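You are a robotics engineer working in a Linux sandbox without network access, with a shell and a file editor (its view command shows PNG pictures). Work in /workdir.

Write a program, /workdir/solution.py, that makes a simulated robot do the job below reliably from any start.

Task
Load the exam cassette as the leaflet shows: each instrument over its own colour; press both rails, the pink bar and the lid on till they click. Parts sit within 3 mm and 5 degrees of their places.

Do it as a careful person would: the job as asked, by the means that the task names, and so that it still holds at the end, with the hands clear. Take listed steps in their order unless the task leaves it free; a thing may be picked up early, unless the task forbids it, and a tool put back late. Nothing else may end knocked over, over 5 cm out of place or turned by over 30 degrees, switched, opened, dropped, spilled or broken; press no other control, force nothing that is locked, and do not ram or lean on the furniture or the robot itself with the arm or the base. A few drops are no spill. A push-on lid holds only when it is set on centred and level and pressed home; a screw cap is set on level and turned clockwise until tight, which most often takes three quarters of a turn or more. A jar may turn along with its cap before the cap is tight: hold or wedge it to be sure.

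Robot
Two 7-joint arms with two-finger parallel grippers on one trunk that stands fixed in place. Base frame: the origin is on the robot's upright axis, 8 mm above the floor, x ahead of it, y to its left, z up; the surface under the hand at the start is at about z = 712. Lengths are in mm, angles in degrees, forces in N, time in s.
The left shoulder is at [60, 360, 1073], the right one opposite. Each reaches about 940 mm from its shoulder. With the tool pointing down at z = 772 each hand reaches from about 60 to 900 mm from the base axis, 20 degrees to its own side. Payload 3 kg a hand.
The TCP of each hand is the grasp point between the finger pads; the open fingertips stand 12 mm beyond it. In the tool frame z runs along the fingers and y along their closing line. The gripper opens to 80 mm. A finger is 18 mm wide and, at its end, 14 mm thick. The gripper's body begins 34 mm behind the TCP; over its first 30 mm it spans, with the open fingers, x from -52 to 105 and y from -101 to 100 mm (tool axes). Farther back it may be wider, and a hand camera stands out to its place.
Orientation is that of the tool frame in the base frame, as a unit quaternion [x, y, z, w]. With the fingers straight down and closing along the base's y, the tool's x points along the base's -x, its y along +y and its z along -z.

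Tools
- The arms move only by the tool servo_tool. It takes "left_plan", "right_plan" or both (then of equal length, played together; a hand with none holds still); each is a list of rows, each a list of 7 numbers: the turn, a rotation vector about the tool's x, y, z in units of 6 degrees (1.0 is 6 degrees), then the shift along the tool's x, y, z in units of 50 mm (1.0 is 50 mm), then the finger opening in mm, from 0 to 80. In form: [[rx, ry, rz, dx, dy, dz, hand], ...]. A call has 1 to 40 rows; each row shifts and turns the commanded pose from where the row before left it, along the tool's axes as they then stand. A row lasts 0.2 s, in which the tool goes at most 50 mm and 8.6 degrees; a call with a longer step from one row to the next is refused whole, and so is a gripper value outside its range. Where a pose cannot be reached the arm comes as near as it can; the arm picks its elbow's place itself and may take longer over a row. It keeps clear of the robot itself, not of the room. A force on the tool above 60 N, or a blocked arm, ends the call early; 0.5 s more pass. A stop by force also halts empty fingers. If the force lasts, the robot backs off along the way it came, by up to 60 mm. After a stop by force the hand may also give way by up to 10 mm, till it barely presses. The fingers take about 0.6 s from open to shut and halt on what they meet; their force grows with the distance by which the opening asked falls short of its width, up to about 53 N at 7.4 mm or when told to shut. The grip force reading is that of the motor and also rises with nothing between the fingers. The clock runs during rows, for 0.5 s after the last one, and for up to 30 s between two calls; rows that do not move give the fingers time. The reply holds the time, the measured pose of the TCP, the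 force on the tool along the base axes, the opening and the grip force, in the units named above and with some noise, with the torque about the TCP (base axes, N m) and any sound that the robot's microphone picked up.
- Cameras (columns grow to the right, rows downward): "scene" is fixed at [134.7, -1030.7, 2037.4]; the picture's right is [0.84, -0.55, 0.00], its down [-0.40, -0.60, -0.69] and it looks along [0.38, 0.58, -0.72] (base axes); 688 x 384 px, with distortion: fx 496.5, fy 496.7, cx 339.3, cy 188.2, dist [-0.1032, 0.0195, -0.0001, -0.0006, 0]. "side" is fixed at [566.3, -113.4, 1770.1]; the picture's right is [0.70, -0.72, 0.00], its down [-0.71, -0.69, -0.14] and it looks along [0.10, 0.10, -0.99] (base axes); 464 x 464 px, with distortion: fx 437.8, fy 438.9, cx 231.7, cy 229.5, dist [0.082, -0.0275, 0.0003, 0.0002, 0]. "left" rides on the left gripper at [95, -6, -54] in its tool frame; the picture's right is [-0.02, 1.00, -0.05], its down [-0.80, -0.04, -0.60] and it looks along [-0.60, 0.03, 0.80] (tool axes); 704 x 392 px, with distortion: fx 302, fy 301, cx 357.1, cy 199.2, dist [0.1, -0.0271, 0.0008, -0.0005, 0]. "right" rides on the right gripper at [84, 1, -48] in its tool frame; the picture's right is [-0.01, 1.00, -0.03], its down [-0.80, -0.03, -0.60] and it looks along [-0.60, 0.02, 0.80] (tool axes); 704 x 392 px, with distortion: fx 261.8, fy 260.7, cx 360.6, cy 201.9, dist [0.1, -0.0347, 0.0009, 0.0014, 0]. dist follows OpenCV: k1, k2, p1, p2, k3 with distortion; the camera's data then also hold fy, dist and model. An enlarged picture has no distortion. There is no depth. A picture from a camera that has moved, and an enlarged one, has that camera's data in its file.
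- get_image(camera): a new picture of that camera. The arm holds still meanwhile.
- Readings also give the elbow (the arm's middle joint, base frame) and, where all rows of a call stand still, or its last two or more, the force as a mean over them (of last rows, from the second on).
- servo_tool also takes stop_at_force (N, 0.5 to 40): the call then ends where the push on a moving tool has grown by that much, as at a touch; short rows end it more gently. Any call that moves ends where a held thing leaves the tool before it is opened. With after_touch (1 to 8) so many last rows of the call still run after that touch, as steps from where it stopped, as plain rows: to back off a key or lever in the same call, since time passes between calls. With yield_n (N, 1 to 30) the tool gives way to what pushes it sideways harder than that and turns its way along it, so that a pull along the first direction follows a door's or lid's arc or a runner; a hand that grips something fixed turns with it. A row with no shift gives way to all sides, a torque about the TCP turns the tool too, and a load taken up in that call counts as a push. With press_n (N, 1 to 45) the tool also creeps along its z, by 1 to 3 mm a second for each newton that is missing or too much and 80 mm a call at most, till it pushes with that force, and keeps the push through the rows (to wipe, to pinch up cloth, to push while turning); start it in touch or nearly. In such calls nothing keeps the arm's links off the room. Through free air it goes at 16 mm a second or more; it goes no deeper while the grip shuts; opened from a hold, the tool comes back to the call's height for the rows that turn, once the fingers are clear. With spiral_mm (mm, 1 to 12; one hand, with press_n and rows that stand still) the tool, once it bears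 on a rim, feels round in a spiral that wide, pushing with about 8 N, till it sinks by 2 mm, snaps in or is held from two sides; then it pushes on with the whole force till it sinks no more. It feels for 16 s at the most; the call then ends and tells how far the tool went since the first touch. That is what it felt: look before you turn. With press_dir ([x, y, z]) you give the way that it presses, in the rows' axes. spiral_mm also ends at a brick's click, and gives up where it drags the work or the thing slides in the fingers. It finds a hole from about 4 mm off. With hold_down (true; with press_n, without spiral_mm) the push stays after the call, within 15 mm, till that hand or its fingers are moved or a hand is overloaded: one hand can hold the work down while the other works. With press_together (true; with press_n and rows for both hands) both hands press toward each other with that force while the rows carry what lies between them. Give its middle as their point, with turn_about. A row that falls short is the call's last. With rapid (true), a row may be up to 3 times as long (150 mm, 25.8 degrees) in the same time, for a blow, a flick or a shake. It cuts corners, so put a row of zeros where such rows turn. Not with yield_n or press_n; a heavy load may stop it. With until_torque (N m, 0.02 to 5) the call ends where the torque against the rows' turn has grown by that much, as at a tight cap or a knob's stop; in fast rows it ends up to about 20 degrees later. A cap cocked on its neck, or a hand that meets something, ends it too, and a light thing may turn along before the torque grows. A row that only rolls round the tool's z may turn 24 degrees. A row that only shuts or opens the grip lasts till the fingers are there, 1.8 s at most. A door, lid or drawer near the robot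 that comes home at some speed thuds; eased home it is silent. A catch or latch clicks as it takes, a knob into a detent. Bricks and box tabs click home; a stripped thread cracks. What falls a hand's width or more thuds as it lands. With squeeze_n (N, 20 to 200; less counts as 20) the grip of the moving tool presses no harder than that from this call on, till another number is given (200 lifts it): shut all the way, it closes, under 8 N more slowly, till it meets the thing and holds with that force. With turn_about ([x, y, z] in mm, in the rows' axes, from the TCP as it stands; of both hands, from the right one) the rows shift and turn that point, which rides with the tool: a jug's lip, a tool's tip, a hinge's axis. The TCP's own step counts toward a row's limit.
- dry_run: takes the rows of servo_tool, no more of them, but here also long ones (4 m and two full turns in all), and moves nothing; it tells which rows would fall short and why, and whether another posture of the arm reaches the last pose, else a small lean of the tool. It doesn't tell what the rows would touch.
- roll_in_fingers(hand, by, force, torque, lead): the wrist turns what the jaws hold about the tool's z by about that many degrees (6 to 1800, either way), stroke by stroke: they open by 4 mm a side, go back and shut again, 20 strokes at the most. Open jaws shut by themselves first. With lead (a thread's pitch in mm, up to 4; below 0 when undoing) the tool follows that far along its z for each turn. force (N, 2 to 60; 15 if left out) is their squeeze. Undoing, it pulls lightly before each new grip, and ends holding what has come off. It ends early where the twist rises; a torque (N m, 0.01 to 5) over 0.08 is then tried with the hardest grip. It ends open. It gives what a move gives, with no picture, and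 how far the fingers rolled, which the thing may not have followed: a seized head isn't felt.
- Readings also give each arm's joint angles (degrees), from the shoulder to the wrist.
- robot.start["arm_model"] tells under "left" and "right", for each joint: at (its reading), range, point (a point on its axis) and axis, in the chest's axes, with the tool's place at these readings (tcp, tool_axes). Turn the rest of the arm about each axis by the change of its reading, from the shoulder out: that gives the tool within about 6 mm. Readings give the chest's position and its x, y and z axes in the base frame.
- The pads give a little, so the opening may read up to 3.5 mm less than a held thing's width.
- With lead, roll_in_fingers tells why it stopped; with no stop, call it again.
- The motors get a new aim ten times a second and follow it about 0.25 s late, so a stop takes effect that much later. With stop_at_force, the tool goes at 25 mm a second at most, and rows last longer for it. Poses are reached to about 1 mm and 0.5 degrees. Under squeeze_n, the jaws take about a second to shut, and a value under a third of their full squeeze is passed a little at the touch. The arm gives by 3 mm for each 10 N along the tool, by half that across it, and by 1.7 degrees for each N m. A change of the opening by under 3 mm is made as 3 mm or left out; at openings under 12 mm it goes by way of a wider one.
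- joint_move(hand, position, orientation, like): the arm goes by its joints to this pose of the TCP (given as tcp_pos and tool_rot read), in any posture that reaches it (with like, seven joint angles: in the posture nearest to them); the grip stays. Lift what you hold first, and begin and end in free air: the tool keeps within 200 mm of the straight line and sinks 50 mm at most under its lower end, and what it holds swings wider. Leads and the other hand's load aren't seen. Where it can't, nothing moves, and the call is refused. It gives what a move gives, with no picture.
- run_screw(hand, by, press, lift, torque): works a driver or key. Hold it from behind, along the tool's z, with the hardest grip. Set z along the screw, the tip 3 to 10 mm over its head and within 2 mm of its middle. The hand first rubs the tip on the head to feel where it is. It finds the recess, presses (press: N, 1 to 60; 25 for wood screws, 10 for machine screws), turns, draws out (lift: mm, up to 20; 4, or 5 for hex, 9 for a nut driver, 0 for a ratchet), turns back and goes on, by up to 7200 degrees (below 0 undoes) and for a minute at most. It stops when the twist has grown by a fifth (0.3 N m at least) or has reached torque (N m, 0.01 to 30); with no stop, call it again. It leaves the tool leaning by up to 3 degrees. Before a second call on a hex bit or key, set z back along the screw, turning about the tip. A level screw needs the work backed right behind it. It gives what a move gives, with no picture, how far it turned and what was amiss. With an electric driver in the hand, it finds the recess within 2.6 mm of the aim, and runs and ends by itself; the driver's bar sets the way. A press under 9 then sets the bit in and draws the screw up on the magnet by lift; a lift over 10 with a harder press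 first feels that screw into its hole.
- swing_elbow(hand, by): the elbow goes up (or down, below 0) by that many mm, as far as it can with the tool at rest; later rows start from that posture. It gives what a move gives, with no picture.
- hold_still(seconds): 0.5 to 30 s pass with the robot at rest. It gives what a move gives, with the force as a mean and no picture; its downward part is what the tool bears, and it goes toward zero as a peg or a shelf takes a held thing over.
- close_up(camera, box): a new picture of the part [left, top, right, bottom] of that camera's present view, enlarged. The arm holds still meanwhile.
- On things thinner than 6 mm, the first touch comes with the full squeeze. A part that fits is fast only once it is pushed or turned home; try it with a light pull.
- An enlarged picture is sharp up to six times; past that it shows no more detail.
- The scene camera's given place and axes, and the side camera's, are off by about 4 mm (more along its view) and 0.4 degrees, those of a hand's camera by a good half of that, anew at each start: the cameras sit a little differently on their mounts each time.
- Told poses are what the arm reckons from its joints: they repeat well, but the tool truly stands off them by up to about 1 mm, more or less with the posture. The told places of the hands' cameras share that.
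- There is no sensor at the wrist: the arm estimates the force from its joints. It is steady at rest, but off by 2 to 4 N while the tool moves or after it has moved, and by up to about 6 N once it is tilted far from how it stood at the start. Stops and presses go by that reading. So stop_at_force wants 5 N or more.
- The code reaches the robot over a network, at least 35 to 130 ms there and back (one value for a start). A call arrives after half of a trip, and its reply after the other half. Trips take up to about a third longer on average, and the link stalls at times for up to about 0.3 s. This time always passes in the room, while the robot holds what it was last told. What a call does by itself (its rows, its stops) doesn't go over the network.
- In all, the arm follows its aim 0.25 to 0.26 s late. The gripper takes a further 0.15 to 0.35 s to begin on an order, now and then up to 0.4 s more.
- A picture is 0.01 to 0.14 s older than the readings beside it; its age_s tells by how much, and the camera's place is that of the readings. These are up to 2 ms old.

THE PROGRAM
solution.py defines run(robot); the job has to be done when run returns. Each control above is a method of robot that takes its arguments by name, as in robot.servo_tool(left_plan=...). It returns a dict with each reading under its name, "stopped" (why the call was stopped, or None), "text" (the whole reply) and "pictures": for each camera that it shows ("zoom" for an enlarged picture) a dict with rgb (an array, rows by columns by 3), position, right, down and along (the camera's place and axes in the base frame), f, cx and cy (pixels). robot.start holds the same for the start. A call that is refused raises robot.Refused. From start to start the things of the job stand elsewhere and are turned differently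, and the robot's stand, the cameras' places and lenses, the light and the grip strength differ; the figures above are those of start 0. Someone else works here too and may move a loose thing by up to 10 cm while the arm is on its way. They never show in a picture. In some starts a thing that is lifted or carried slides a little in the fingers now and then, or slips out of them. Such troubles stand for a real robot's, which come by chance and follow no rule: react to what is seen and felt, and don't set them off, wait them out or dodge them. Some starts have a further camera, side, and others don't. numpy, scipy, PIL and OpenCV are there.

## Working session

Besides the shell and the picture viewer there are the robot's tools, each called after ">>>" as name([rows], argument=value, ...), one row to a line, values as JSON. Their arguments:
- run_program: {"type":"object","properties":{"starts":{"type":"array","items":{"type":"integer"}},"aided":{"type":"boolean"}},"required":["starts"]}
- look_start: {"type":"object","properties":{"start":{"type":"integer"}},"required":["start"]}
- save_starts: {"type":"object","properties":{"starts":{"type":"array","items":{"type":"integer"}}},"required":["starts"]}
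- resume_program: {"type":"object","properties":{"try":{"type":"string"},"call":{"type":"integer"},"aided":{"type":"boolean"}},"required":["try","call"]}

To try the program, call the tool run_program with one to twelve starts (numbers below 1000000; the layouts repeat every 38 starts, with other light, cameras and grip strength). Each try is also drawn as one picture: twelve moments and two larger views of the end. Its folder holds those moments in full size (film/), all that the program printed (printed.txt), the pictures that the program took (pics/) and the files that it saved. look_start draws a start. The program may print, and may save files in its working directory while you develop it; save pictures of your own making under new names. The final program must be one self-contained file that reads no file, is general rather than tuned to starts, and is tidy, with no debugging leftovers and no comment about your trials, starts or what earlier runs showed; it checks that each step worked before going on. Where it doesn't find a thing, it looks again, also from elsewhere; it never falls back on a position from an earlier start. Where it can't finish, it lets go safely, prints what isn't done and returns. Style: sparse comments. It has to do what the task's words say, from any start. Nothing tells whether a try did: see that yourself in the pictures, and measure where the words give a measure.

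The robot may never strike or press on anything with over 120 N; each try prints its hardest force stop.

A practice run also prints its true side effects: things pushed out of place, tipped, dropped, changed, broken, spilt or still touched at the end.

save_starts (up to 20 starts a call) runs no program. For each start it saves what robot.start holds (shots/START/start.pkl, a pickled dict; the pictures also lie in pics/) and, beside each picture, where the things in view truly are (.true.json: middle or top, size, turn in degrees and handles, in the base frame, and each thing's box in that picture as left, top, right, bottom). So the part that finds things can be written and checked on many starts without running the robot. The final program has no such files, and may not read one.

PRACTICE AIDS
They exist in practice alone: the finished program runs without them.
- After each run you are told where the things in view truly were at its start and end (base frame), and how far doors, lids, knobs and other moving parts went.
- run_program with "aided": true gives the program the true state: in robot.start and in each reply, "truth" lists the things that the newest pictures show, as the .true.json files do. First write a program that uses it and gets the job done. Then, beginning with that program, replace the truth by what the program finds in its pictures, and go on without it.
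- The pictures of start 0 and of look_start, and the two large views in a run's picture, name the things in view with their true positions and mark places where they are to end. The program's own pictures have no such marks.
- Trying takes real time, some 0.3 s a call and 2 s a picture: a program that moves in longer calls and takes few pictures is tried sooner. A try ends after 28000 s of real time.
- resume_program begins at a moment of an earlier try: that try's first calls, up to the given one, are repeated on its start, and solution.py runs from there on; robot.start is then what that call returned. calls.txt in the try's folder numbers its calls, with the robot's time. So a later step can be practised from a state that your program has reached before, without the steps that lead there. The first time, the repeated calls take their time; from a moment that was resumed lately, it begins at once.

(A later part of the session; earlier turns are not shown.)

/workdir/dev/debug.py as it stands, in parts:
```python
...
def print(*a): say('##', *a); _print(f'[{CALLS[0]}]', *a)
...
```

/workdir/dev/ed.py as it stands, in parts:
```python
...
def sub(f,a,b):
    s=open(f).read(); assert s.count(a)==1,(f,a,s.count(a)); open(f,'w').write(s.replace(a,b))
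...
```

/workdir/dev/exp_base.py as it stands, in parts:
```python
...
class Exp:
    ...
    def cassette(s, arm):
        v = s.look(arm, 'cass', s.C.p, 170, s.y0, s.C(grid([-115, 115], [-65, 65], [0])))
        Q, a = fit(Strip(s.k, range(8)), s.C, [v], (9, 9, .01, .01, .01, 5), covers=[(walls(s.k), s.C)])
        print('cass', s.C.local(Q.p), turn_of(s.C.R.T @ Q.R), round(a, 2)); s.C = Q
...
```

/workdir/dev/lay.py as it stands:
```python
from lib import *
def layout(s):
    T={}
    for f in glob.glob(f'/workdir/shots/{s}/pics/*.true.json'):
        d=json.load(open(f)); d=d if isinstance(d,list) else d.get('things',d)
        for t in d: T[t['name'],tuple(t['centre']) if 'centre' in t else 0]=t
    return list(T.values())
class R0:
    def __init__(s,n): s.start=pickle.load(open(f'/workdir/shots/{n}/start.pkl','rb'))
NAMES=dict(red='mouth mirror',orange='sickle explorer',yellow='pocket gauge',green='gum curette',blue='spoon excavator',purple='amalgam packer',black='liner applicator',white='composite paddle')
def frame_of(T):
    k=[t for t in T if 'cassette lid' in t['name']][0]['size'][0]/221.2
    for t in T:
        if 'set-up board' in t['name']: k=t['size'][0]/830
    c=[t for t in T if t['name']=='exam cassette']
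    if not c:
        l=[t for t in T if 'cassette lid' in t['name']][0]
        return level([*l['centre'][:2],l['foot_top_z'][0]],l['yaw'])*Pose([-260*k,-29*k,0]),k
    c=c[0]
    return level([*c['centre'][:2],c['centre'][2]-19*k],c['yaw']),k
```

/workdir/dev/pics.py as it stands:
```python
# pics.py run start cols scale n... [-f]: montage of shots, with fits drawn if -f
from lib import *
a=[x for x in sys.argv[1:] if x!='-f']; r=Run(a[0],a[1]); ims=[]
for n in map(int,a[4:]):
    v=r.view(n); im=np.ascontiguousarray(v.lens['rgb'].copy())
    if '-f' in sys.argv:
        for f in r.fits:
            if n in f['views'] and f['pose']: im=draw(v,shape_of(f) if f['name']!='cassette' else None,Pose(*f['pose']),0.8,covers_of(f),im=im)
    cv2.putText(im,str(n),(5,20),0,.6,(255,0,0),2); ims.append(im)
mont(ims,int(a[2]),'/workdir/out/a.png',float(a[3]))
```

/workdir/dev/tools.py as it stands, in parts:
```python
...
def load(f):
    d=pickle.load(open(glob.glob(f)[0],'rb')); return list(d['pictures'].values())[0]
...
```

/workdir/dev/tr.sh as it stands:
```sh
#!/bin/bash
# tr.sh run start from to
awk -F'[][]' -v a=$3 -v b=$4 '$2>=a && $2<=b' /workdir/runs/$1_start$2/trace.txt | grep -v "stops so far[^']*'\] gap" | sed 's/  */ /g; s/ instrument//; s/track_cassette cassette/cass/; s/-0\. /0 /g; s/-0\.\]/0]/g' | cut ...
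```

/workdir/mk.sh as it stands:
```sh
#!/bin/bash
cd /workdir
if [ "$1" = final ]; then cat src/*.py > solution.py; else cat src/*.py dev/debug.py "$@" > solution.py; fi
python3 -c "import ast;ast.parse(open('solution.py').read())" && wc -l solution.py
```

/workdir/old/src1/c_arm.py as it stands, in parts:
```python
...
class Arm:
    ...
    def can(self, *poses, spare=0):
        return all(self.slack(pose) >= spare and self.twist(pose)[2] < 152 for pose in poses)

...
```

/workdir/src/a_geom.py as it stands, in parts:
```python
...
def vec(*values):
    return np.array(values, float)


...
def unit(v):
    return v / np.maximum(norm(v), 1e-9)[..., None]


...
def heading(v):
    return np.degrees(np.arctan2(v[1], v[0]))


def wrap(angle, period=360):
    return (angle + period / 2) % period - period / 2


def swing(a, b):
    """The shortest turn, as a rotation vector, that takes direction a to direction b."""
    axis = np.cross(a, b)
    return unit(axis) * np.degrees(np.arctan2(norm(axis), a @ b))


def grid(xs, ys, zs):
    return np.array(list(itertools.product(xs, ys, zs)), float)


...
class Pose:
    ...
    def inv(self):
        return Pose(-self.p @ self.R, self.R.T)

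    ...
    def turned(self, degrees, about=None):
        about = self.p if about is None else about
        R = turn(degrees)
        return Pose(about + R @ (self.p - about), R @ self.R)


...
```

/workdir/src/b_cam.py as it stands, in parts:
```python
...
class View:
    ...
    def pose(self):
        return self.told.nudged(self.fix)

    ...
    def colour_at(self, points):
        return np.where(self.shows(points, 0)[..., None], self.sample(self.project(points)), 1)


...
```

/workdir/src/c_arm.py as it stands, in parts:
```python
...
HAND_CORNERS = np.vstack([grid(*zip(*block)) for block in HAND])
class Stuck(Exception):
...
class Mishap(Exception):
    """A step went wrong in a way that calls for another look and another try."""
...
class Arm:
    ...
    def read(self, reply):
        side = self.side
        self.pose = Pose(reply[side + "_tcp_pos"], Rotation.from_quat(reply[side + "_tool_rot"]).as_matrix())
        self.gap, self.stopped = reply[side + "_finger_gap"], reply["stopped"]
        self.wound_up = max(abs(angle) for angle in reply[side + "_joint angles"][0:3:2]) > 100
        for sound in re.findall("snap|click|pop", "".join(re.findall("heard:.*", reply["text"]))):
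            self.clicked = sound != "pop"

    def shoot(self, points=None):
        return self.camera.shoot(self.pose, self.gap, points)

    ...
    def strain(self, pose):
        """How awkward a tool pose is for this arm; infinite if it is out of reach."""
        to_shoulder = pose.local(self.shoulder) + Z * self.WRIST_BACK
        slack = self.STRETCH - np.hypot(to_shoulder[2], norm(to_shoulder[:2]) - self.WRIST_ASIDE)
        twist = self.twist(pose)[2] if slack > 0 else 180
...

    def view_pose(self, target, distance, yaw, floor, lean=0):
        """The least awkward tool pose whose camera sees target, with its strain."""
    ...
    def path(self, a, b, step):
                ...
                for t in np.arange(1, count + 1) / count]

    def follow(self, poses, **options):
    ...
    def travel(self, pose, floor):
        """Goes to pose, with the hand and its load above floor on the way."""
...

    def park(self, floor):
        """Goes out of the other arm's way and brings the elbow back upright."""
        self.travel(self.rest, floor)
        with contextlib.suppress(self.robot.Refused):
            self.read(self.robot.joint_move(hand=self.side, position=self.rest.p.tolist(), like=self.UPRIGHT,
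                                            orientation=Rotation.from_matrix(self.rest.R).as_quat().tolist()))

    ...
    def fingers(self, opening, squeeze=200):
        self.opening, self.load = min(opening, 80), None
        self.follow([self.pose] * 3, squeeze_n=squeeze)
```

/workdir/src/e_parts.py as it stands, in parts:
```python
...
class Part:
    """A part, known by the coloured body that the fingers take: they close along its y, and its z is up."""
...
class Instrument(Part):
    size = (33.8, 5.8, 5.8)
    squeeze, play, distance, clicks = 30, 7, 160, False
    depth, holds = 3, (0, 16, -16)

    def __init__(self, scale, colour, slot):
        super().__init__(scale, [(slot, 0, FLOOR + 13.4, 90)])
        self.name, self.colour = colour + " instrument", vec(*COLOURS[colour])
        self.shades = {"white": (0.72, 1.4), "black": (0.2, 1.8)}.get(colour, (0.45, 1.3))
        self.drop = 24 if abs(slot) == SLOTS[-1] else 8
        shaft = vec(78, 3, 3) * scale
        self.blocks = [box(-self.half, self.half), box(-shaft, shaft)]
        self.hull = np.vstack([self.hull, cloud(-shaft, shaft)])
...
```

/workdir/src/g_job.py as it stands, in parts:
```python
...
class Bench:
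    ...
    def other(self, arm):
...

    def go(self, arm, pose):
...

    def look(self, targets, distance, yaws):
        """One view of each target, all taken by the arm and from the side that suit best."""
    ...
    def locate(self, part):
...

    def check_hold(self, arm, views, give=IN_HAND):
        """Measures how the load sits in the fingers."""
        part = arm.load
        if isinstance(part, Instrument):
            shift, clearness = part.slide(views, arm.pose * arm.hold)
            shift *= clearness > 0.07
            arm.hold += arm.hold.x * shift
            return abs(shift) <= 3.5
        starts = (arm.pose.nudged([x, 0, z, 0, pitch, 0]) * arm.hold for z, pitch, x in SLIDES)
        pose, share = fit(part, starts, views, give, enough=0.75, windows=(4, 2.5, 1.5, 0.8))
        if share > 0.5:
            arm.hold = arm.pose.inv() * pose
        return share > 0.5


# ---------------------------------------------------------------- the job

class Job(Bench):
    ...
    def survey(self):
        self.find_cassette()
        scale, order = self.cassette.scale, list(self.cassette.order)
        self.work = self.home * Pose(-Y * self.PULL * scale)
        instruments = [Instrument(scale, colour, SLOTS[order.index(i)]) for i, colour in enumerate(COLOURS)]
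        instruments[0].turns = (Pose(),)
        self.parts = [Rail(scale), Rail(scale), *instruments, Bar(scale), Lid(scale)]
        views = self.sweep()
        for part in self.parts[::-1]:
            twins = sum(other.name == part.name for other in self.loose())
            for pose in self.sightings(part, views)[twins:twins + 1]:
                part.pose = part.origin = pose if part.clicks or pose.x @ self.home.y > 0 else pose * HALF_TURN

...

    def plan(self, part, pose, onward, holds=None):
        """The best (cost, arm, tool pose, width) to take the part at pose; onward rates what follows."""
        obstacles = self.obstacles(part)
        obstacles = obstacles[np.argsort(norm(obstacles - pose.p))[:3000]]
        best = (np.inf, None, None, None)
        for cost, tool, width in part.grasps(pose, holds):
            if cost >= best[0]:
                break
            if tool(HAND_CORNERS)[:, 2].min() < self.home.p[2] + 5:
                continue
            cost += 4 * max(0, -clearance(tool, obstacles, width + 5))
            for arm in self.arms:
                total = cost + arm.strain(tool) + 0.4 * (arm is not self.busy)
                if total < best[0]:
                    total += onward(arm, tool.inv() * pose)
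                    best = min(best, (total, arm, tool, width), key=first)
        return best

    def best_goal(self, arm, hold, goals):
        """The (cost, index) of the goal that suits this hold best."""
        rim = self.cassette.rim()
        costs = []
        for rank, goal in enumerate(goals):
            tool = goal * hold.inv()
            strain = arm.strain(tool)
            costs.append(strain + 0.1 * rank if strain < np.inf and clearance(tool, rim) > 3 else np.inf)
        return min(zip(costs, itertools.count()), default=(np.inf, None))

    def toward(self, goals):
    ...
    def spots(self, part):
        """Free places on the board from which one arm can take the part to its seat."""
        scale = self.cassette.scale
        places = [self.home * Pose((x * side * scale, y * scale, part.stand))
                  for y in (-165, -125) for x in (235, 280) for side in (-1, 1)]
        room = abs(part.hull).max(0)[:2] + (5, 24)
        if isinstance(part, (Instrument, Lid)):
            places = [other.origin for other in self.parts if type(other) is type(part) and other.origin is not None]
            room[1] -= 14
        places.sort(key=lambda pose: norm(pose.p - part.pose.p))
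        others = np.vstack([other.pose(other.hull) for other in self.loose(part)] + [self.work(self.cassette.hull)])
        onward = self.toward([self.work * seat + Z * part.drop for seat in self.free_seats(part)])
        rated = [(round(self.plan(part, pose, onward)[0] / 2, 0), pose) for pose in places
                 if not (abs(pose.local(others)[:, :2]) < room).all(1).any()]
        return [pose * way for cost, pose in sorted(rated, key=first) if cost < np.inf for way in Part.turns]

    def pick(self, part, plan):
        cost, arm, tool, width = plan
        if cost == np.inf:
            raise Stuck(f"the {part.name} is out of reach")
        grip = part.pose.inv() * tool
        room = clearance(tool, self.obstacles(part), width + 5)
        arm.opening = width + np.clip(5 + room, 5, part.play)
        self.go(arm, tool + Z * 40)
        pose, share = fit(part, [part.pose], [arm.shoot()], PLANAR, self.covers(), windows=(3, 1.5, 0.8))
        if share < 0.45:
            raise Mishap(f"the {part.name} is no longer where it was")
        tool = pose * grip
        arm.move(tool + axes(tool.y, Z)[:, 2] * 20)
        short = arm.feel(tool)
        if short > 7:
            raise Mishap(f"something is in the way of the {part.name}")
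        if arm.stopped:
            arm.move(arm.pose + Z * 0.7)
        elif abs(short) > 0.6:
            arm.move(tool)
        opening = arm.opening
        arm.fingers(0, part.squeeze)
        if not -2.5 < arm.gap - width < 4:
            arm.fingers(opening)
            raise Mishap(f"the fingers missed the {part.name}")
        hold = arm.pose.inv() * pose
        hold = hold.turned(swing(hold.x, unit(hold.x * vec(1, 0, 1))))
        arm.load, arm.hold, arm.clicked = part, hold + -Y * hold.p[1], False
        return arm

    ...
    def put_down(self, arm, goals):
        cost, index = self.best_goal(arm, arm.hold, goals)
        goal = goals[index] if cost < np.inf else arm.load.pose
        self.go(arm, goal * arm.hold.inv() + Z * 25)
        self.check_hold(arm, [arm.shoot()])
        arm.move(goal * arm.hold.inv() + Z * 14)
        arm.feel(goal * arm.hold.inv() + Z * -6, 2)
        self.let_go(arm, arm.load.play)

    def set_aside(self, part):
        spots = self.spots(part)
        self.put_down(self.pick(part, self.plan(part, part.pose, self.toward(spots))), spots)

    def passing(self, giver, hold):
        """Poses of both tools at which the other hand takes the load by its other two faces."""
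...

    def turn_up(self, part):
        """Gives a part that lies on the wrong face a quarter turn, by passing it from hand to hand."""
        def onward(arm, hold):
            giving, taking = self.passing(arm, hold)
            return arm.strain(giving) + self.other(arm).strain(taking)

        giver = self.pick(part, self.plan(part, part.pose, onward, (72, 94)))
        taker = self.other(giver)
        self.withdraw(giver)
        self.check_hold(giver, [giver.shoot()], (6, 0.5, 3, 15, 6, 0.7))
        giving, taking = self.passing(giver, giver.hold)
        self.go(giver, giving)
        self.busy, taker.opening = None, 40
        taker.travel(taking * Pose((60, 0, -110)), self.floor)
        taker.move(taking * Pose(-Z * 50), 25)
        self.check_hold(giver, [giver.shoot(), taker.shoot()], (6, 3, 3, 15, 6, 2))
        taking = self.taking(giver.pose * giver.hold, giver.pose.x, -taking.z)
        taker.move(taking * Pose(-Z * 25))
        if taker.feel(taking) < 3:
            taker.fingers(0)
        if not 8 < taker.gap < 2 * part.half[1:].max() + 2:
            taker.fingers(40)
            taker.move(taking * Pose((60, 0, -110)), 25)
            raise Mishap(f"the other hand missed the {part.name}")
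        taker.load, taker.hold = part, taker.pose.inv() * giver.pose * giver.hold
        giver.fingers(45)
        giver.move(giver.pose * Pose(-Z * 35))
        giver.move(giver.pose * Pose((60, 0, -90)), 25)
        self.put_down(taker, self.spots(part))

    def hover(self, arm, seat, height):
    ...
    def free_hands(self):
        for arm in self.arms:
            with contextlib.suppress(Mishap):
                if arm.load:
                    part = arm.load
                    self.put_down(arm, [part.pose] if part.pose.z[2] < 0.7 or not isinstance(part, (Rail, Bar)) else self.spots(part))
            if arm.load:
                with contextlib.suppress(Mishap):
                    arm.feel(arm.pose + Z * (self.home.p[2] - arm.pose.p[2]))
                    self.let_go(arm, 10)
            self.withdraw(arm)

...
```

```bash
cd /workdir; export OMP_NUM_THREADS=1; dev/tr.sh 025 51 540 740 170 | grep -v "fingers" | head -60
```

```text
[540] fit check_hold pink bar [540] 0.97 x1 [0.2 0. 0.6] [ 0. -0.1 0 ]
[540] fit cass [540] 0.91 x1 [ 0.4 0.7 0 ] [0 0 0.1]
[543] settle 3 0.12 -0.16 0.17 -0.02
[544] feel left set_on 5.0 STOP [-0.1 0.4 5. ]
[545] press 12 -0.5 False [3.9, -0.7, 11.4]
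[546] press 2 0.1 False [1.5, 0.2, 1.6]
[547] let_go pink bar [ -2.3 -122.9 29.2] yaw 180 tilt 0
[553] fit cass [551, 553] 0.71 x1 [-0.1 -0.9 0 ] [0 0. -0.2]
[553] fit inspect pink bar [551, 553] 0.88 x1 [-1.5 0.7 -0.7] [-0.7 -0.1 -0.3]
[553] seat_under pink bar True [1. 0.3 1.1] [-0.9 0.1 -0.2]
[555] feel left press_home 4.5 STOP [0.9 0.3 4.4]
[556] press 12 -0.2 False [-0.2, 0.3, 13.1]
[557] text left ['heard: snap'] gap 0.0
[557] press 22 -1.0 True [1.0, -1.1, 21.6]
[558] press 2 0.0 True [0.2, -0.3, 1.5]
[563] fit cass [561, 563] 0.68 x1 [-0.1 0. 0 ] [0 0. 0.1]
[563] fit inspect pink bar [561, 563] 0.88 x1 [ 0. -0.1 -1.1] [-0.5 -0.1 0.2]
[563] seat_under pink bar True [1. 0.3 0.1] [-1.4 0 0 ]
[569] fit inspect lid [567, 569] 0.92 x1 [ 1.3 -0.2 0.4] [0 0.3 2. ]
[569] seat_under lid False [251.9 154.1 -28.4] [0. 0.3 0.4]
[571] fit cass [571] 0.71 x1 [0.6 2. 0. ] [0 0 0.1]
[571] pick lid [250.9 28.9 18. ] yaw -90 tilt 0 cost 2.9 right lean 21 yaw 189 at [-2.1 0 5.4]
[573] fit pick lid [573] 0.13 x1 [-1.5 -0.5 0. ] [0 0. 1.6]
[573] ## Trying again: the lid is no longer where it was.
[577] fit cass [577] 0.71 x1 [-0.1 -0.3 0. ] [0 0 0.]
[577] fetch_cassette True [ -1.3 -122.1 0 ] yaw -0 tilt 0
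[581] fit inspect lid [579, 581] 0.88 x2 [ 63.9 -28.7 -0.1] [ 0.1 -0.3 0. ]
[585] fit inspect lid [583, 585] 0.93 x1 [0.1 0.3 0. ] [-0.2 0.2 0.1]
[585] seat_under lid False [223.5 87.9 -28.8] [0 0.3 0.4]
[587] fit cass [587] 0.71 x1 [-0.2 0. 0. ] [0 0 0]
[587] pick lid [222.5 -35.1 17.6] yaw -90 tilt 0 cost 0.1 right lean 0 yaw 9 at [0 0. 5.8]
[589] fit pick lid [589] 0.83 x1 [-0.2 -0.3 0. ] [ 0. 0 0]
[591] feel right pick 0.7 [-0.4 0.6 0.7]
[595] fit check_hold lid [595] 0.71 x30 [-0.2 0. 0.7] [ 0. -0.2 0. ]
[596] settle 1 -0.18 0.04 -0.23 0.19
[597] feel right set_on 4.8 STOP [-0.4 0.5 4.8]
[598] press 12 0.0 False [4.1, 2.4, 8.5]
[599] press 2 0.1 False [1.4, 1.2, 0.7]
[600] let_go lid [ -1.6 -122.4 48.6] yaw -90 tilt 0
[606] fit cass [604, 606] 0.07 x1 [0.2 0.3 0. ] [ 0. 0. -0.1]
[606] fit inspect lid [604, 606] 0.93 x1 [-0.4 0.4 -0.9] [ 0. 0 0.1]
[606] seat_under lid True [0. 0. 1.3] [0. 0.1 0. ]
[608] feel right press_home 4.8 STOP [-0.1 -0.2 4.8]
[609] press 12 0.1 False [2.8, 2.5, 12.6]
[610] press 22 -0.1 False [1.0, 1.7, 22.6]
[611] press 32 0.0 False [3.6, 2.7, 33.2]
[612] text right ['heard: snap'] gap 0.0
[612] press 39 -1.2 True [5.6, 3.6, 38.6]
[613] press 2 0.1 True [0.9, 1.1, 0.3]
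[618] fit cass [616, 618] 0.08 x1 [-0.2 -0.1 0. ] [0 0. -0.4]
[618] fit inspect lid [616, 618] 0.92 x1 [ 0.2 0 -0.8] [0.1 0. 0. ]
[618] seat_under lid True [0. 0. 0.4] [0.1 0.1 0. ]
[620] feel right return_cassette -0.6 [-0.1 -0.2 -0.6]
[627] fit inspect lid [625, 627] 0.88 x2 [91.4 -0.8 -0.2] [-0.1 -0.1 0.2]
[631] fit cass [629, 631] 0.13 x1 [ 0.2 -1.3 0 ] [0. 0. 0.]
[631] fit inspect lid [629, 631] 0.00 x0 [0. 0. 0.] [0. 0. 0.]
[651] fit cass [649, 651] 0.10 x1 [ 0.4 -2. 0. ] [0 0. 0.9]
[651] fit inspect lid [649, 651] 0.26 x3 [-10.9 -1.8 -5.6] [2.8 5. 1.1]
[655] fit inspect lid [653, 655] 0.05 x1 [-3. -1.5 -5.2] [-3. -1.1 1.5]
[659] fit cass [657, 659] 0.12 x1 [-0.1 -0.8 0. ] [0. 0. 0.1]
```

```bash
cd /workdir; export OMP_NUM_THREADS=1; grep "^\[62[0-3]\]" runs/025_start51/trace.txt | cut -c1-400; python3 - <<'E'
import pickle,numpy as np
np.set_printoptions(precision=1,suppress=True)
for r in ['025_start51','025_start46','025_start53','025_start54','025_start57','025_start61','025_start70']:
    L=pickle.load(open(f'runs/{r}/log.pkl','rb'))
    n=[int(l[1:l.index(']')]) for l in open(f'runs/{r}/trace.txt') if 'feel' in l and 'return_cassette' in l][0]
    for j in L['joints']:
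        if n<=j[0]<=n+1: print(r,j[0],j[1],np.array(j[2]),j[3],j[5])
E
python3 - <<'E'
import json,glob
for f in glob.glob('/workdir/shots/0/pics/*side.true.json')+glob.glob('/workdir/shots/0/pics/*scene.true.json'):
    d=json.load(open(f)); d=d if isinstance(d,list) else d.get('things',d)
    print([t['name'] for t in d])
E
```

```text
[620]   feel right return_cassette -0.6  [-0.1 -0.2 -0.6]
025_start51 620 right [ 24.9  39.2   2.7 113.4  -4.3  27.5  21.8] [592.5 -79.9 756.7] [1.6, 0.8, 0.1]
025_start51 621 right [ 24.2  42.7   2.6 106.   -4.1  31.4  20.8] [624.8 -75.  757.4] [1.3, 1.3, -0.8]
025_start46 444 right [ 20.9  37.7   6.7 116.4  -9.2  26.3  27.2] [578.5 -81.  758.7] [1.7, 0.3, 1.7]
025_start46 445 right [19.  54.3  6.6 83.1 -7.8 42.9 21.2] [710.3 -65.1 759.3] [-2.2, -0.9, 0.2]
025_start53 477 right [ 30.8  41.8   3.5 107.8  -4.6  30.7  27.1] [575.4  -6.8 757.6] [-1.9, 0.7, 2.8]
025_start53 478 right [28.2 59.1  3.2 73.5 -4.  47.2 22.5] [698.   16.1 759.3] [-9.2, -0.7, 7.3]
025_start54 467 right [ 22.7  38.5   5.  115.   -7.2  26.8  28.1] [584.8 -80.6 756.3] [-1.4, 1.7, 1.0]
025_start54 468 right [19.7 55.1  5.2 82.  -5.9 43.  21.6] [715.2 -68.9 756.1] [-4.6, 0.5, 2.1]
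025_start57 433 right [ 24.2  37.9   5.5 117.2  -7.9  25.3  28.4] [563.3 -65.8 752.1] [-1.5, -0.3, -1.9]
025_start57 434 right [21.5 54.1  5.5 84.5 -6.8 41.8 22.1] [695.6 -48.1 753. ] [-4.4, 0.1, 2.4]
025_start61 490 right [ 28.7  38.5   5.  113.5  -6.8  28.   51.3] [560.3 -22.4 763.7] [1.1, -1.7, 1.7]
025_start61 491 right [22.4 51.2  4.6 87.8 -5.6 41.3 41.9] [687.4 -50.  765.2] [-10.4, -1.4, 6.1]
025_start70 434 right [ 28.7  39.3   6.5 112.5  -7.9  28.9  29.6] [552.4  -8.3 760.9] [1.8, -0.7, -1.3]
025_start70 435 right [26.7 56.8  5.8 77.7 -7.1 45.7 23.7] [684.2  17.7 761.3] [-5.1, -1.2, 2.5]
['mouth mirror', 'sickle explorer', 'pocket gauge', 'gum curette', 'spoon excavator', 'amalgam packer', 'liner applicator', 'composite paddle', 'notched rail', 'notched rail', 'hold-down bar', 'slotted cassette lid', 'exam cassette', 'cassette set-up board']
['mouth mirror', 'sickle explorer', 'pocket gauge', 'gum curette', 'spoon excavator', 'amalgam packer', 'liner applicator', 'composite paddle', 'notched rail', 'notched rail', 'hold-down bar', 'slotted cassette lid', 'exam cassette', 'cassette set-up board']
```

View /workdir/start0/pics/000_side.png

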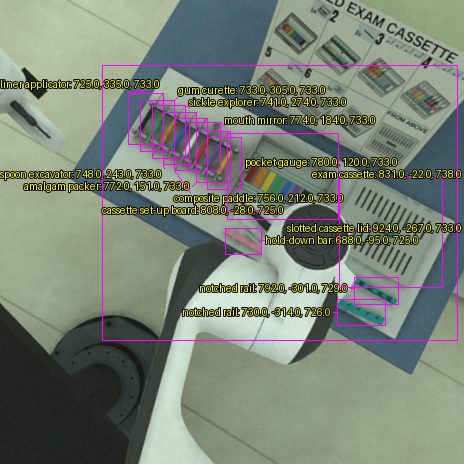

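```bash
cd /workdir; ls runs/025_start51 | head; sed -n 619,624p runs/025_start51/calls.txt | cut -c1-300; rm -f out/a.png; export OMP_NUM_THREADS=1; python3 dev/pics.py 025 51 2 0.8 618 625 629 631
```

```text
calls.txt
film
film.png
log.pkl
pics
printed.txt
solution.py
trace.txt
619 1148.6 s servo_tool
620 1150.7 s servo_tool
621 1153.1 s servo_tool
622 1154.1 s servo_tool
623 1155.9 s servo_tool
624 1158.6 s servo_tool
pictures 224 shots 220
```

View /workdir/out/a.png

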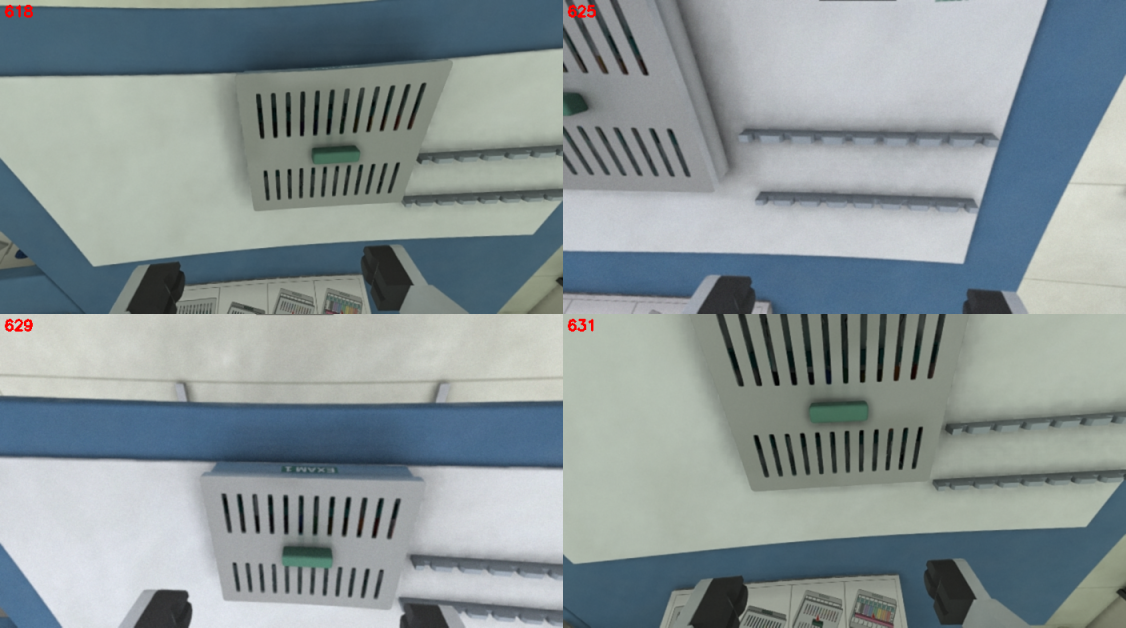

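```bash
cd /workdir/dev; export OMP_NUM_THREADS=1; cat ed.py; cat > e1.py <<'E'
from ed import *
sub(A, '[side + "_joint angles"][0:3:2]) > 100', '[side + "_joint angles"][0:5:2]) > 100')
sub(A, '''        self.travel(self.rest, floor)
        with contextlib''', '''        with contextlib.suppress(Mishap):
            self.travel(self.rest, floor)
        with contextlib''')
sub(A, '''        self.follow([self.pose] * 3, squeeze_n=squeeze)
''', '''        self.follow([self.pose] * 3, squeeze_n=squeeze)

    def carry(self, part, pose):
        """Notes that the fingers have shut on the part at pose, which centres it between them."""
        hold = self.pose.inv() * pose
        hold = hold.turned(swing(hold.x, unit(hold.x * vec(1, 0, 1))))
        self.load, self.hold, self.clicked = part, hold + -Y * hold.p[1], False
''')
sub(J, '''        hold = arm.pose.inv() * pose
        hold = hold.turned(swing(hold.x, unit(hold.x * vec(1, 0, 1))))
        arm.load, arm.hold, arm.clicked = part, hold + -Y * hold.p[1], False
        return arm
''', '''        arm.carry(part, pose)
''')
sub(J, '''    def pick(self, part, plan):
        cost, arm, tool, width = plan
        if cost == np.inf:
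            raise Stuck(f"the {part.name} is out of reach")
''', '''    def pick(self, part, arm, tool, width):
''')
sub(J, '''            if tool(HAND_CORNERS)[:, 2].min() < self.home.p[2] + 5:
                continue
''', '''            if not self.clears_board(tool):
                continue
''')
sub(J, '''    def plan(self, part, pose, onward''', '''    def clears_board(self, tool):
        return tool(HAND_CORNERS)[:, 2].min() > self.home.p[2] + 5

    def plan(self, part, pose, onward''')
sub(J, '''            strain = arm.strain(tool)
            costs.append''', '''            strain = arm.strain(tool) if self.clears_board(tool) else np.inf
            costs.append''')
sub(J, 'for y in (-165, -125) for x in (235, 280)', 'for y in (-173, -135) for x in (232, 280)')
sub(J, '+ (5, 24)', '+ (5, 22)')
sub(J, 'room[1] -= 14', 'room[1] -= 12')
sub(J, 'if cost < np.inf for way in Part.turns]', 'if cost < np.inf for way in part.turns]')
sub(J, '''        instruments[0].turns = (Pose(),)
''', '')
sub(P, '''    depth, holds = 3, (0, 16, -16)
''', '''    depth, holds, turns = 3, (0, 16, -16), (Pose(),)
''')
sub(J, '''        goal = goals[index] if cost < np.inf else arm.load.pose
''', '''        if cost == np.inf:
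            raise Mishap(f"there is no place for the {arm.load.name}")
        goal = goals[index]
''')
sub(J, '''    def set_aside(self, part):
        spots = self.spots(part)
        self.put_down(self.pick(part, self.plan(part, part.pose, self.toward(spots))), spots)

''', '')
sub(J, '''    def turn_up(self, part):
        """Gives a part that lies on the wrong face a quarter turn, by passing it from hand to hand."""
        def onward(arm, hold):
            giving, taking = self.passing(arm, hold)
            return arm.strain(giving) + self.other(arm).strain(taking)

        giver = self.pick(part, self.plan(part, part.pose, onward, (72, 94)))
        taker = self.other(giver)
''', '''    def hand_over(self, giver):
        """Gives the load a quarter turn by passing it to the other hand."""
        part, taker = giver.load, self.other(giver)
''')
sub(J, '''        taker.load, taker.hold = part, taker.pose.inv() * giver.pose * giver.hold
''', '''        taker.carry(part, giver.pose * giver.hold)
''')
sub(J, '''        self.put_down(taker, self.spots(part))
''', '''        return taker

    def take(self, part, goals):
        """Picks the part up, right side up for the goals, and gives the arm that holds it, if one can."""
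        def by_other_hand(giver, hold):
            (giving, taking), taker = self.passing(giver, hold), self.other(giver)
            cost = giver.strain(giving) + taker.strain(taking)
            return cost if cost == np.inf else cost + self.best_goal(taker, taking.inv() * giving * hold, goals)[0]

        upright = goals and part.pose.z @ goals[0].z > 0.7
        ways = (self.toward(goals),) if upright else (by_other_hand, (72, 94))
        _, arm, tool, width = self.plan(part, part.pose, *ways)
        if arm is None:
            return None
        self.pick(part, arm, tool, width)
        return arm if upright else self.hand_over(arm)

    def set_aside(self, part):
        spots = self.spots(part)
        arm = self.take(part, spots)
        if arm is None:
            raise Stuck(f"the {part.name} is out of reach")
        self.put_down(arm, spots)
''')
E
python3 - <<'E'
import sys; sys.path.insert(0,'/workdir/dev')
from lay import *
import collections
c=collections.Counter()
for s in range(38):
    T=layout(s); home,k=frame_of(T)
    for t in T:
        if t['name'] in NAMES.values(): c[t['name'],int(round(wrap(t['yaw']-heading(home.x))/10)*10)]+=1
print(c)
E
```

```text
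P='/workdir/src/e_parts.py'; J='/workdir/src/g_job.py'; A='/workdir/src/c_arm.py'; F='/workdir/src/d_fit.py'; S='/workdir/src/f_find.py'; G='/workdir/src/a_geom.py'; C='/workdir/src/b_cam.py'; D='/workdir/dev/debug.py'
def sub(f,a,b):
    s=open(f).read(); assert s.count(a)==1,(f,a,s.count(a)); open(f,'w').write(s.replace(a,b))
def between(f,a,b,new):
    s=open(f).read(); assert s.count(a)==1,(f,a,s.count(a)); i=s.index(a); j=s.index(b,i+1) if b else len(s); open(f,'w').write(s[:i]+new+s[j:])
Counter({('mouth mirror', 0): 38, ('pocket gauge', 0): 38, ('spoon excavator', 0): 38, ('amalgam packer', 0): 38, ('composite paddle', 0): 38, ('sickle explorer', 0): 29, ('gum curette', -180): 28, ('liner applicator', -180): 27, ('liner applicator', 0): 11, ('gum curette', 0): 10, ('sickle explorer', -180): 9})
```

```bash
cd /workdir/dev; export OMP_NUM_THREADS=1; python3 - <<'E'
from lay import *
rows=[]
for s in range(38):
    T=layout(s); home,k=frame_of(T)
    r={t['name']:t['yaw'] for t in T if t['name'] in NAMES.values()}
    rows.append((round(heading(home.x)),s,[round(r[n]) for n in ('mouth mirror','sickle explorer','gum curette','liner applicator')]))
for r in sorted(rows)[::2]: print(r)
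print([t for t in layout(0) if 'curette' in t['name']][:1])
E
ls /workdir/out | head -50
```

```text
(-102, 9, [-102, 78, 78, 78])
(-99, 25, [-99, -99, 81, -99])
(-96, 29, [-96, -96, -96, 84])
(-95, 30, [-95, -95, 85, 85])
(-94, 20, [-94, -94, 86, 86])
(-93, 37, [-93, -93, 87, 87])
(-92, 11, [-92, -92, -92, -92])
(-90, 12, [-90, -90, 90, -90])
(-88, 7, [-88, 92, -88, -88])
(-87, 24, [-87, -87, 93, 93])
(-86, 5, [-86, 94, 94, 94])
(-85, 17, [-85, -85, -85, -85])
(-83, 19, [-83, 97, -83, -83])
(-82, 27, [-82, -82, 98, -82])
(-81, 13, [-81, -81, 99, 99])
(-81, 34, [-81, -81, 99, 99])
(-80, 15, [-80, -80, 100, 100])
(-79, 26, [-79, -79, -79, 101])
(-79, 32, [-79, -79, 101, 101])
[{'name': 'gum curette', 'centre': [733.0, 305.0, 733.0], 'size': [11.0, 11.0, 150.0], 'yaw': 104.0, 'tilt': 90, 'foot_top_z': [727.0, 738.0], 'box': [295, 179, 331, 256]}]
a.png
b.png
```

```bash
cd /workdir; ls runs; ls dev; cat dev/x_roll.py dev/tips.py; ls runs/001*/pics runs/002*/pics | head -80
```

```text
003_start0
004_start0
005_start0
006_start0
007_start0
008_start0
008_start1
008_start13
008_start19
008_start20
008_start28
008_start4
008_start45
009_start9
010_start9
011_start9
012_start9
013_start0
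013_start9
014_start0
014_start9
015_start0
015_start9
016_start0
016_start29
016_start9
017_start0
017_start39
017_start40
017_start41
018_start41
019_start41
019_start45
019_start49
020_start20
020_start3
020_start34
020_start41
020_start45
020_start49
021_start4
021_start45
021_start49
021_start9
022_start49
023_start49
024_start20
024_start34
024_start40
024_start49
025_start46
025_start51
025_start53
025_start54
025_start57
025_start61
025_start66
025_start70
ba0.pkl
ba0.py
ba1.pkl
ba1.py
base.py
debug.py
e1.py
ed.py
exp1.py
exp2.py
exp3.py
exp_base.py
geo.py
held.py
joints.py
lay.py
lib.py
m1.py
m2.py
m3.py
m4.py
m5.py
m6.py
mont.py
old9.py
pics.py
plan.py
press.py
reach.py
refit.py
rep.py
resurvey.py
show.py
slide.py
state.py
summ.py
t1.py
t2.py
tips.py
tools.py
tr.sh
x_ends.py
x_roll.py
x_round.py
x_servo.py
def _review(self):
    C = self.cassette.pose; k = self.cassette.scale; rows = []
    arm = self.arms[0]; arm.opening = 80
    target = C((0, -68 * k, 17.4 * k)); ims = []
    for s in (-1, 1):
        self.go(arm, arm.view_pose(target + C.x * s * 95 + C.y * 55, 230, heading(C.y), self.floor)[1])
        v = arm.shoot(); self.track_cassette([v]); P = self.cassette.pose
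        v = arm.shoot(P(grid((-100, 100), (-85, -45), [17]) * k))
        A, B = np.meshgrid(np.arange(-95, 95, 1 / 9), np.arange(-48, -82, -1 / 9))
        ims.append(v.colour_at(P(np.stack([A, B, 0 * A + 17.4], -1) * k)).mean(-1))
    im = np.clip(np.stack([ims[0], ims[1], ims[1]], -1) * 230, 0, 255).astype(np.uint8)
    cv2.imwrite('tips.png', im)
    v = arm.shoot(P(grid((-100, -50), (50, 90), [17]) * k)); cv2.imwrite('mirror.png', cv2.resize(v.lens['rgb'][::-1, ::-1, ::-1], (240, len(im) // 2)))
    raise Stuck('experiment over')
Job.review = _review
# tips.py RUN [e]: tips; with e only mirror, orange and paddle
import sys,glob,cv2,numpy as np
ims=[]
for d in sorted(glob.glob(f'/workdir/runs/{sys.argv[1]}_start*/tips.png')):
    a=cv2.imread(d); m=cv2.imread(d.replace('tips','mirror')); a[-len(m):,:200]=m[:,:200]
    if len(sys.argv)>2: a=np.hstack([a[:,:400],a[:,-190:]])
    cv2.putText(a,d.split('/')[-2],(5,20),0,.8,(0,255,255),2); ims.append(a)
c=3 if len(sys.argv)>2 else 1
while len(ims)%c: ims.append(ims[0]*0)
cv2.imwrite('/workdir/out/a.png',cv2.resize(np.vstack([np.hstack(ims[i:i+c]) for i in range(0,len(ims),c)]),None,fx=.65,fy=.65,interpolation=cv2.INTER_AREA))ls: cannot access 'runs/001*/pics': No such file or directory
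ls: cannot access 'runs/002*/pics': No such file or directory
```

```bash
cd /workdir; cat > dev/x_flip.py <<'E'
def _fetch(self):
    k = self.cassette.scale; H = self.home; arm = self.arms[1]; arm.opening = 80
    tiles = []
    for p in self.parts[2:10]:
        if p.name[:3] not in ('ora', 'gre', 'bla', 'blu'): continue
        self.locate(p)
        v = self.look([p.pose.p], 200, [heading(H.y)]); v = self.busy.shoot(p.pose(grid((-85, 85), (-15, 15), [0])))
        A, B = np.meshgrid(np.arange(-82, 82, 1 / 6), np.arange(9, -9, -1 / 6))
        tiles.append(np.clip(v.colour_at(p.pose(np.stack([A, B, 0 * A], -1) * k)) * 200, 0, 255).astype(np.uint8)[..., ::-1])
    cv2.imwrite('flip.png', np.vstack(tiles))
    t = H((60, 260, -7)); self.go(arm, self.arms[1].view_pose(t, 380, heading(H.y), self.floor)[1])
    v = arm.shoot(H(grid((-220, 220), (140, 420), [-7]))); cv2.imwrite('leaf.png', v.lens['rgb'][::-1, ::-1, ::-1])
    raise Stuck('experiment over')
Job.fetch_cassette = _fetch
E
./mk.sh dev/x_flip.py
```

```text
1548 solution.py
```

>>> run_program(starts=[9,49], aided=true)

```text
start 9: the program ran to its end; ended at 113 s after 78 calls; force stops 0; side effects: none; picture: runs/026_start9/film.png
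truly, at the start (base frame, mm): mouth mirror middle [822.0, 137.0, 732.0], turned -102.0 degrees; sickle explorer middle [838.0, 264.0, 732.0], turned 78.0 degrees; pocket gauge middle [799.0, 77.0, 732.0], turned -102.0 degrees; gum curette middle [831.0, 233.0, 732.0], turned 78.0 degrees; spoon excavator middle [825.0, 202.0, 732.0], turned -102.0 degrees; amalgam packer middle [805.0, 108.0, 732.0], turned -102.0 degrees; liner applicator middle [844.0, 295.0, 732.0], turned 78.0 degrees; composite paddle middle [818.0, 170.0, 732.0], turned -102.0 degrees; notched rail middle [577.0, -299.0, 728.0], turned 76.0 degrees; notched rail middle [622.0, -308.0, 728.0], turned -102.0 degrees; hold-down bar middle [648.0, -35.0, 725.0], turned 75.0 degrees; slotted cassette lid middle [757.0, -337.0, 733.0], turned -102.0 degrees; exam cassette middle [782.0, -75.0, 738.0], turned -102.0 degrees; cassette set-up board middle [758.0, -70.0, 725.0], turned -102.0 degrees
truly, at the end (base frame, mm): mouth mirror middle [822.0, 137.0, 732.0], turned -102.0 degrees; sickle explorer middle [838.0, 264.0, 732.0], turned 78.0 degrees; pocket gauge middle [799.0, 77.0, 732.0], turned -102.0 degrees; gum curette middle [831.0, 233.0, 732.0], turned 78.0 degrees; spoon excavator middle [825.0, 202.0, 732.0], turned -102.0 degrees; amalgam packer middle [805.0, 108.0, 732.0], turned -102.0 degrees; liner applicator middle [844.0, 295.0, 732.0], turned 78.0 degrees; composite paddle middle [818.0, 170.0, 732.0], turned -102.0 degrees; notched rail middle [577.0, -299.0, 728.0], turned 76.0 degrees; notched rail middle [622.0, -308.0, 728.0], turned -102.0 degrees; hold-down bar middle [648.0, -35.0, 725.0], turned 75.0 degrees; slotted cassette lid middle [757.0, -337.0, 733.0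], turned -102.0 degrees
[70] Stopped: experiment over. Not done: rail, rail, red instrument, orange instrument, yellow instrument, green instrument, blue instrument, purple instrument, black instrument, white instrument, pink bar, lid.

start 49: the program ran to its end; ended at 144 s after 98 calls; force stops 0; side effects: none; picture: runs/026_start49/film.png
truly, at the start (base frame, mm): mouth mirror middle [777.0, 207.0, 741.0], turned -92.0 degrees; sickle explorer middle [770.0, 300.0, 741.0], turned -92.0 degrees; pocket gauge middle [764.0, 146.0, 741.0], turned -92.0 degrees; gum curette middle [771.0, 331.0, 741.0], turned -92.0 degrees; spoon excavator middle [768.0, 269.0, 741.0], turned -92.0 degrees; amalgam packer middle [765.0, 176.0, 741.0], turned -92.0 degrees; liner applicator middle [772.0, 362.0, 741.0], turned -92.0 degrees; composite paddle middle [767.0, 238.0, 741.0], turned -92.0 degrees; notched rail middle [615.0, -249.0, 737.0], turned 88.0 degrees; notched rail middle [660.0, -250.0, 737.0], turned -92.0 degrees; hold-down bar middle [551.0, 34.0, 726.0], turned -91.0 degrees; slotted cassette lid middle [793.0, -255.0, 741.0], turned -92.0 degrees; exam cassette middle [773.0, -1.0, 746.0], turned -92.0 degrees; cassette set-up board middle [750.0, 0.0, 733.0], turned -92.0 degrees
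truly, at the end (base frame, mm): mouth mirror middle [777.0, 207.0, 741.0], turned -92.0 degrees; sickle explorer middle [770.0, 300.0, 741.0], turned -92.0 degrees; pocket gauge middle [764.0, 146.0, 741.0], turned -92.0 degrees; gum curette middle [771.0, 331.0, 741.0], turned -92.0 degrees; spoon excavator middle [768.0, 269.0, 741.0], turned -92.0 degrees; amalgam packer middle [765.0, 176.0, 741.0], turned -92.0 degrees; liner applicator middle [772.0, 362.0, 741.0], turned -92.0 degrees; composite paddle middle [767.0, 238.0, 741.0], turned -92.0 degrees; notched rail middle [615.0, -249.0, 737.0], turned 88.0 degrees; notched rail middle [660.0, -250.0, 737.0], turned -92.0 degrees; hold-down bar middle [551.0, 34.0, 726.0], turned -91.0 degrees; slotted cassette lid middle [793.0, -255.0, 741.0], turned -92.0 degrees
[90] Stopped: experiment over. Not done: rail, rail, red instrument, orange instrument, yellow instrument, green instrument, blue instrument, purple instrument, black instrument, white instrument, pink bar, lid.
```

```bash
cd /workdir; python3 - <<'E'
import cv2,numpy as np
a=[cv2.imread(f'runs/026_start{s}/flip.png') for s in (9,49)]
l=cv2.imread('runs/026_start49/leaf.png'); print(l.shape); l=cv2.resize(l,(a[0].shape[1],int(l.shape[0]*a[0].shape[1]/l.shape[1])),interpolation=cv2.INTER_CUBIC)
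cv2.imwrite('out/a.png',np.vstack([a[0],a[0][:8]*0,a[1],l]))
E
```

```text
(390, 704, 3)
```

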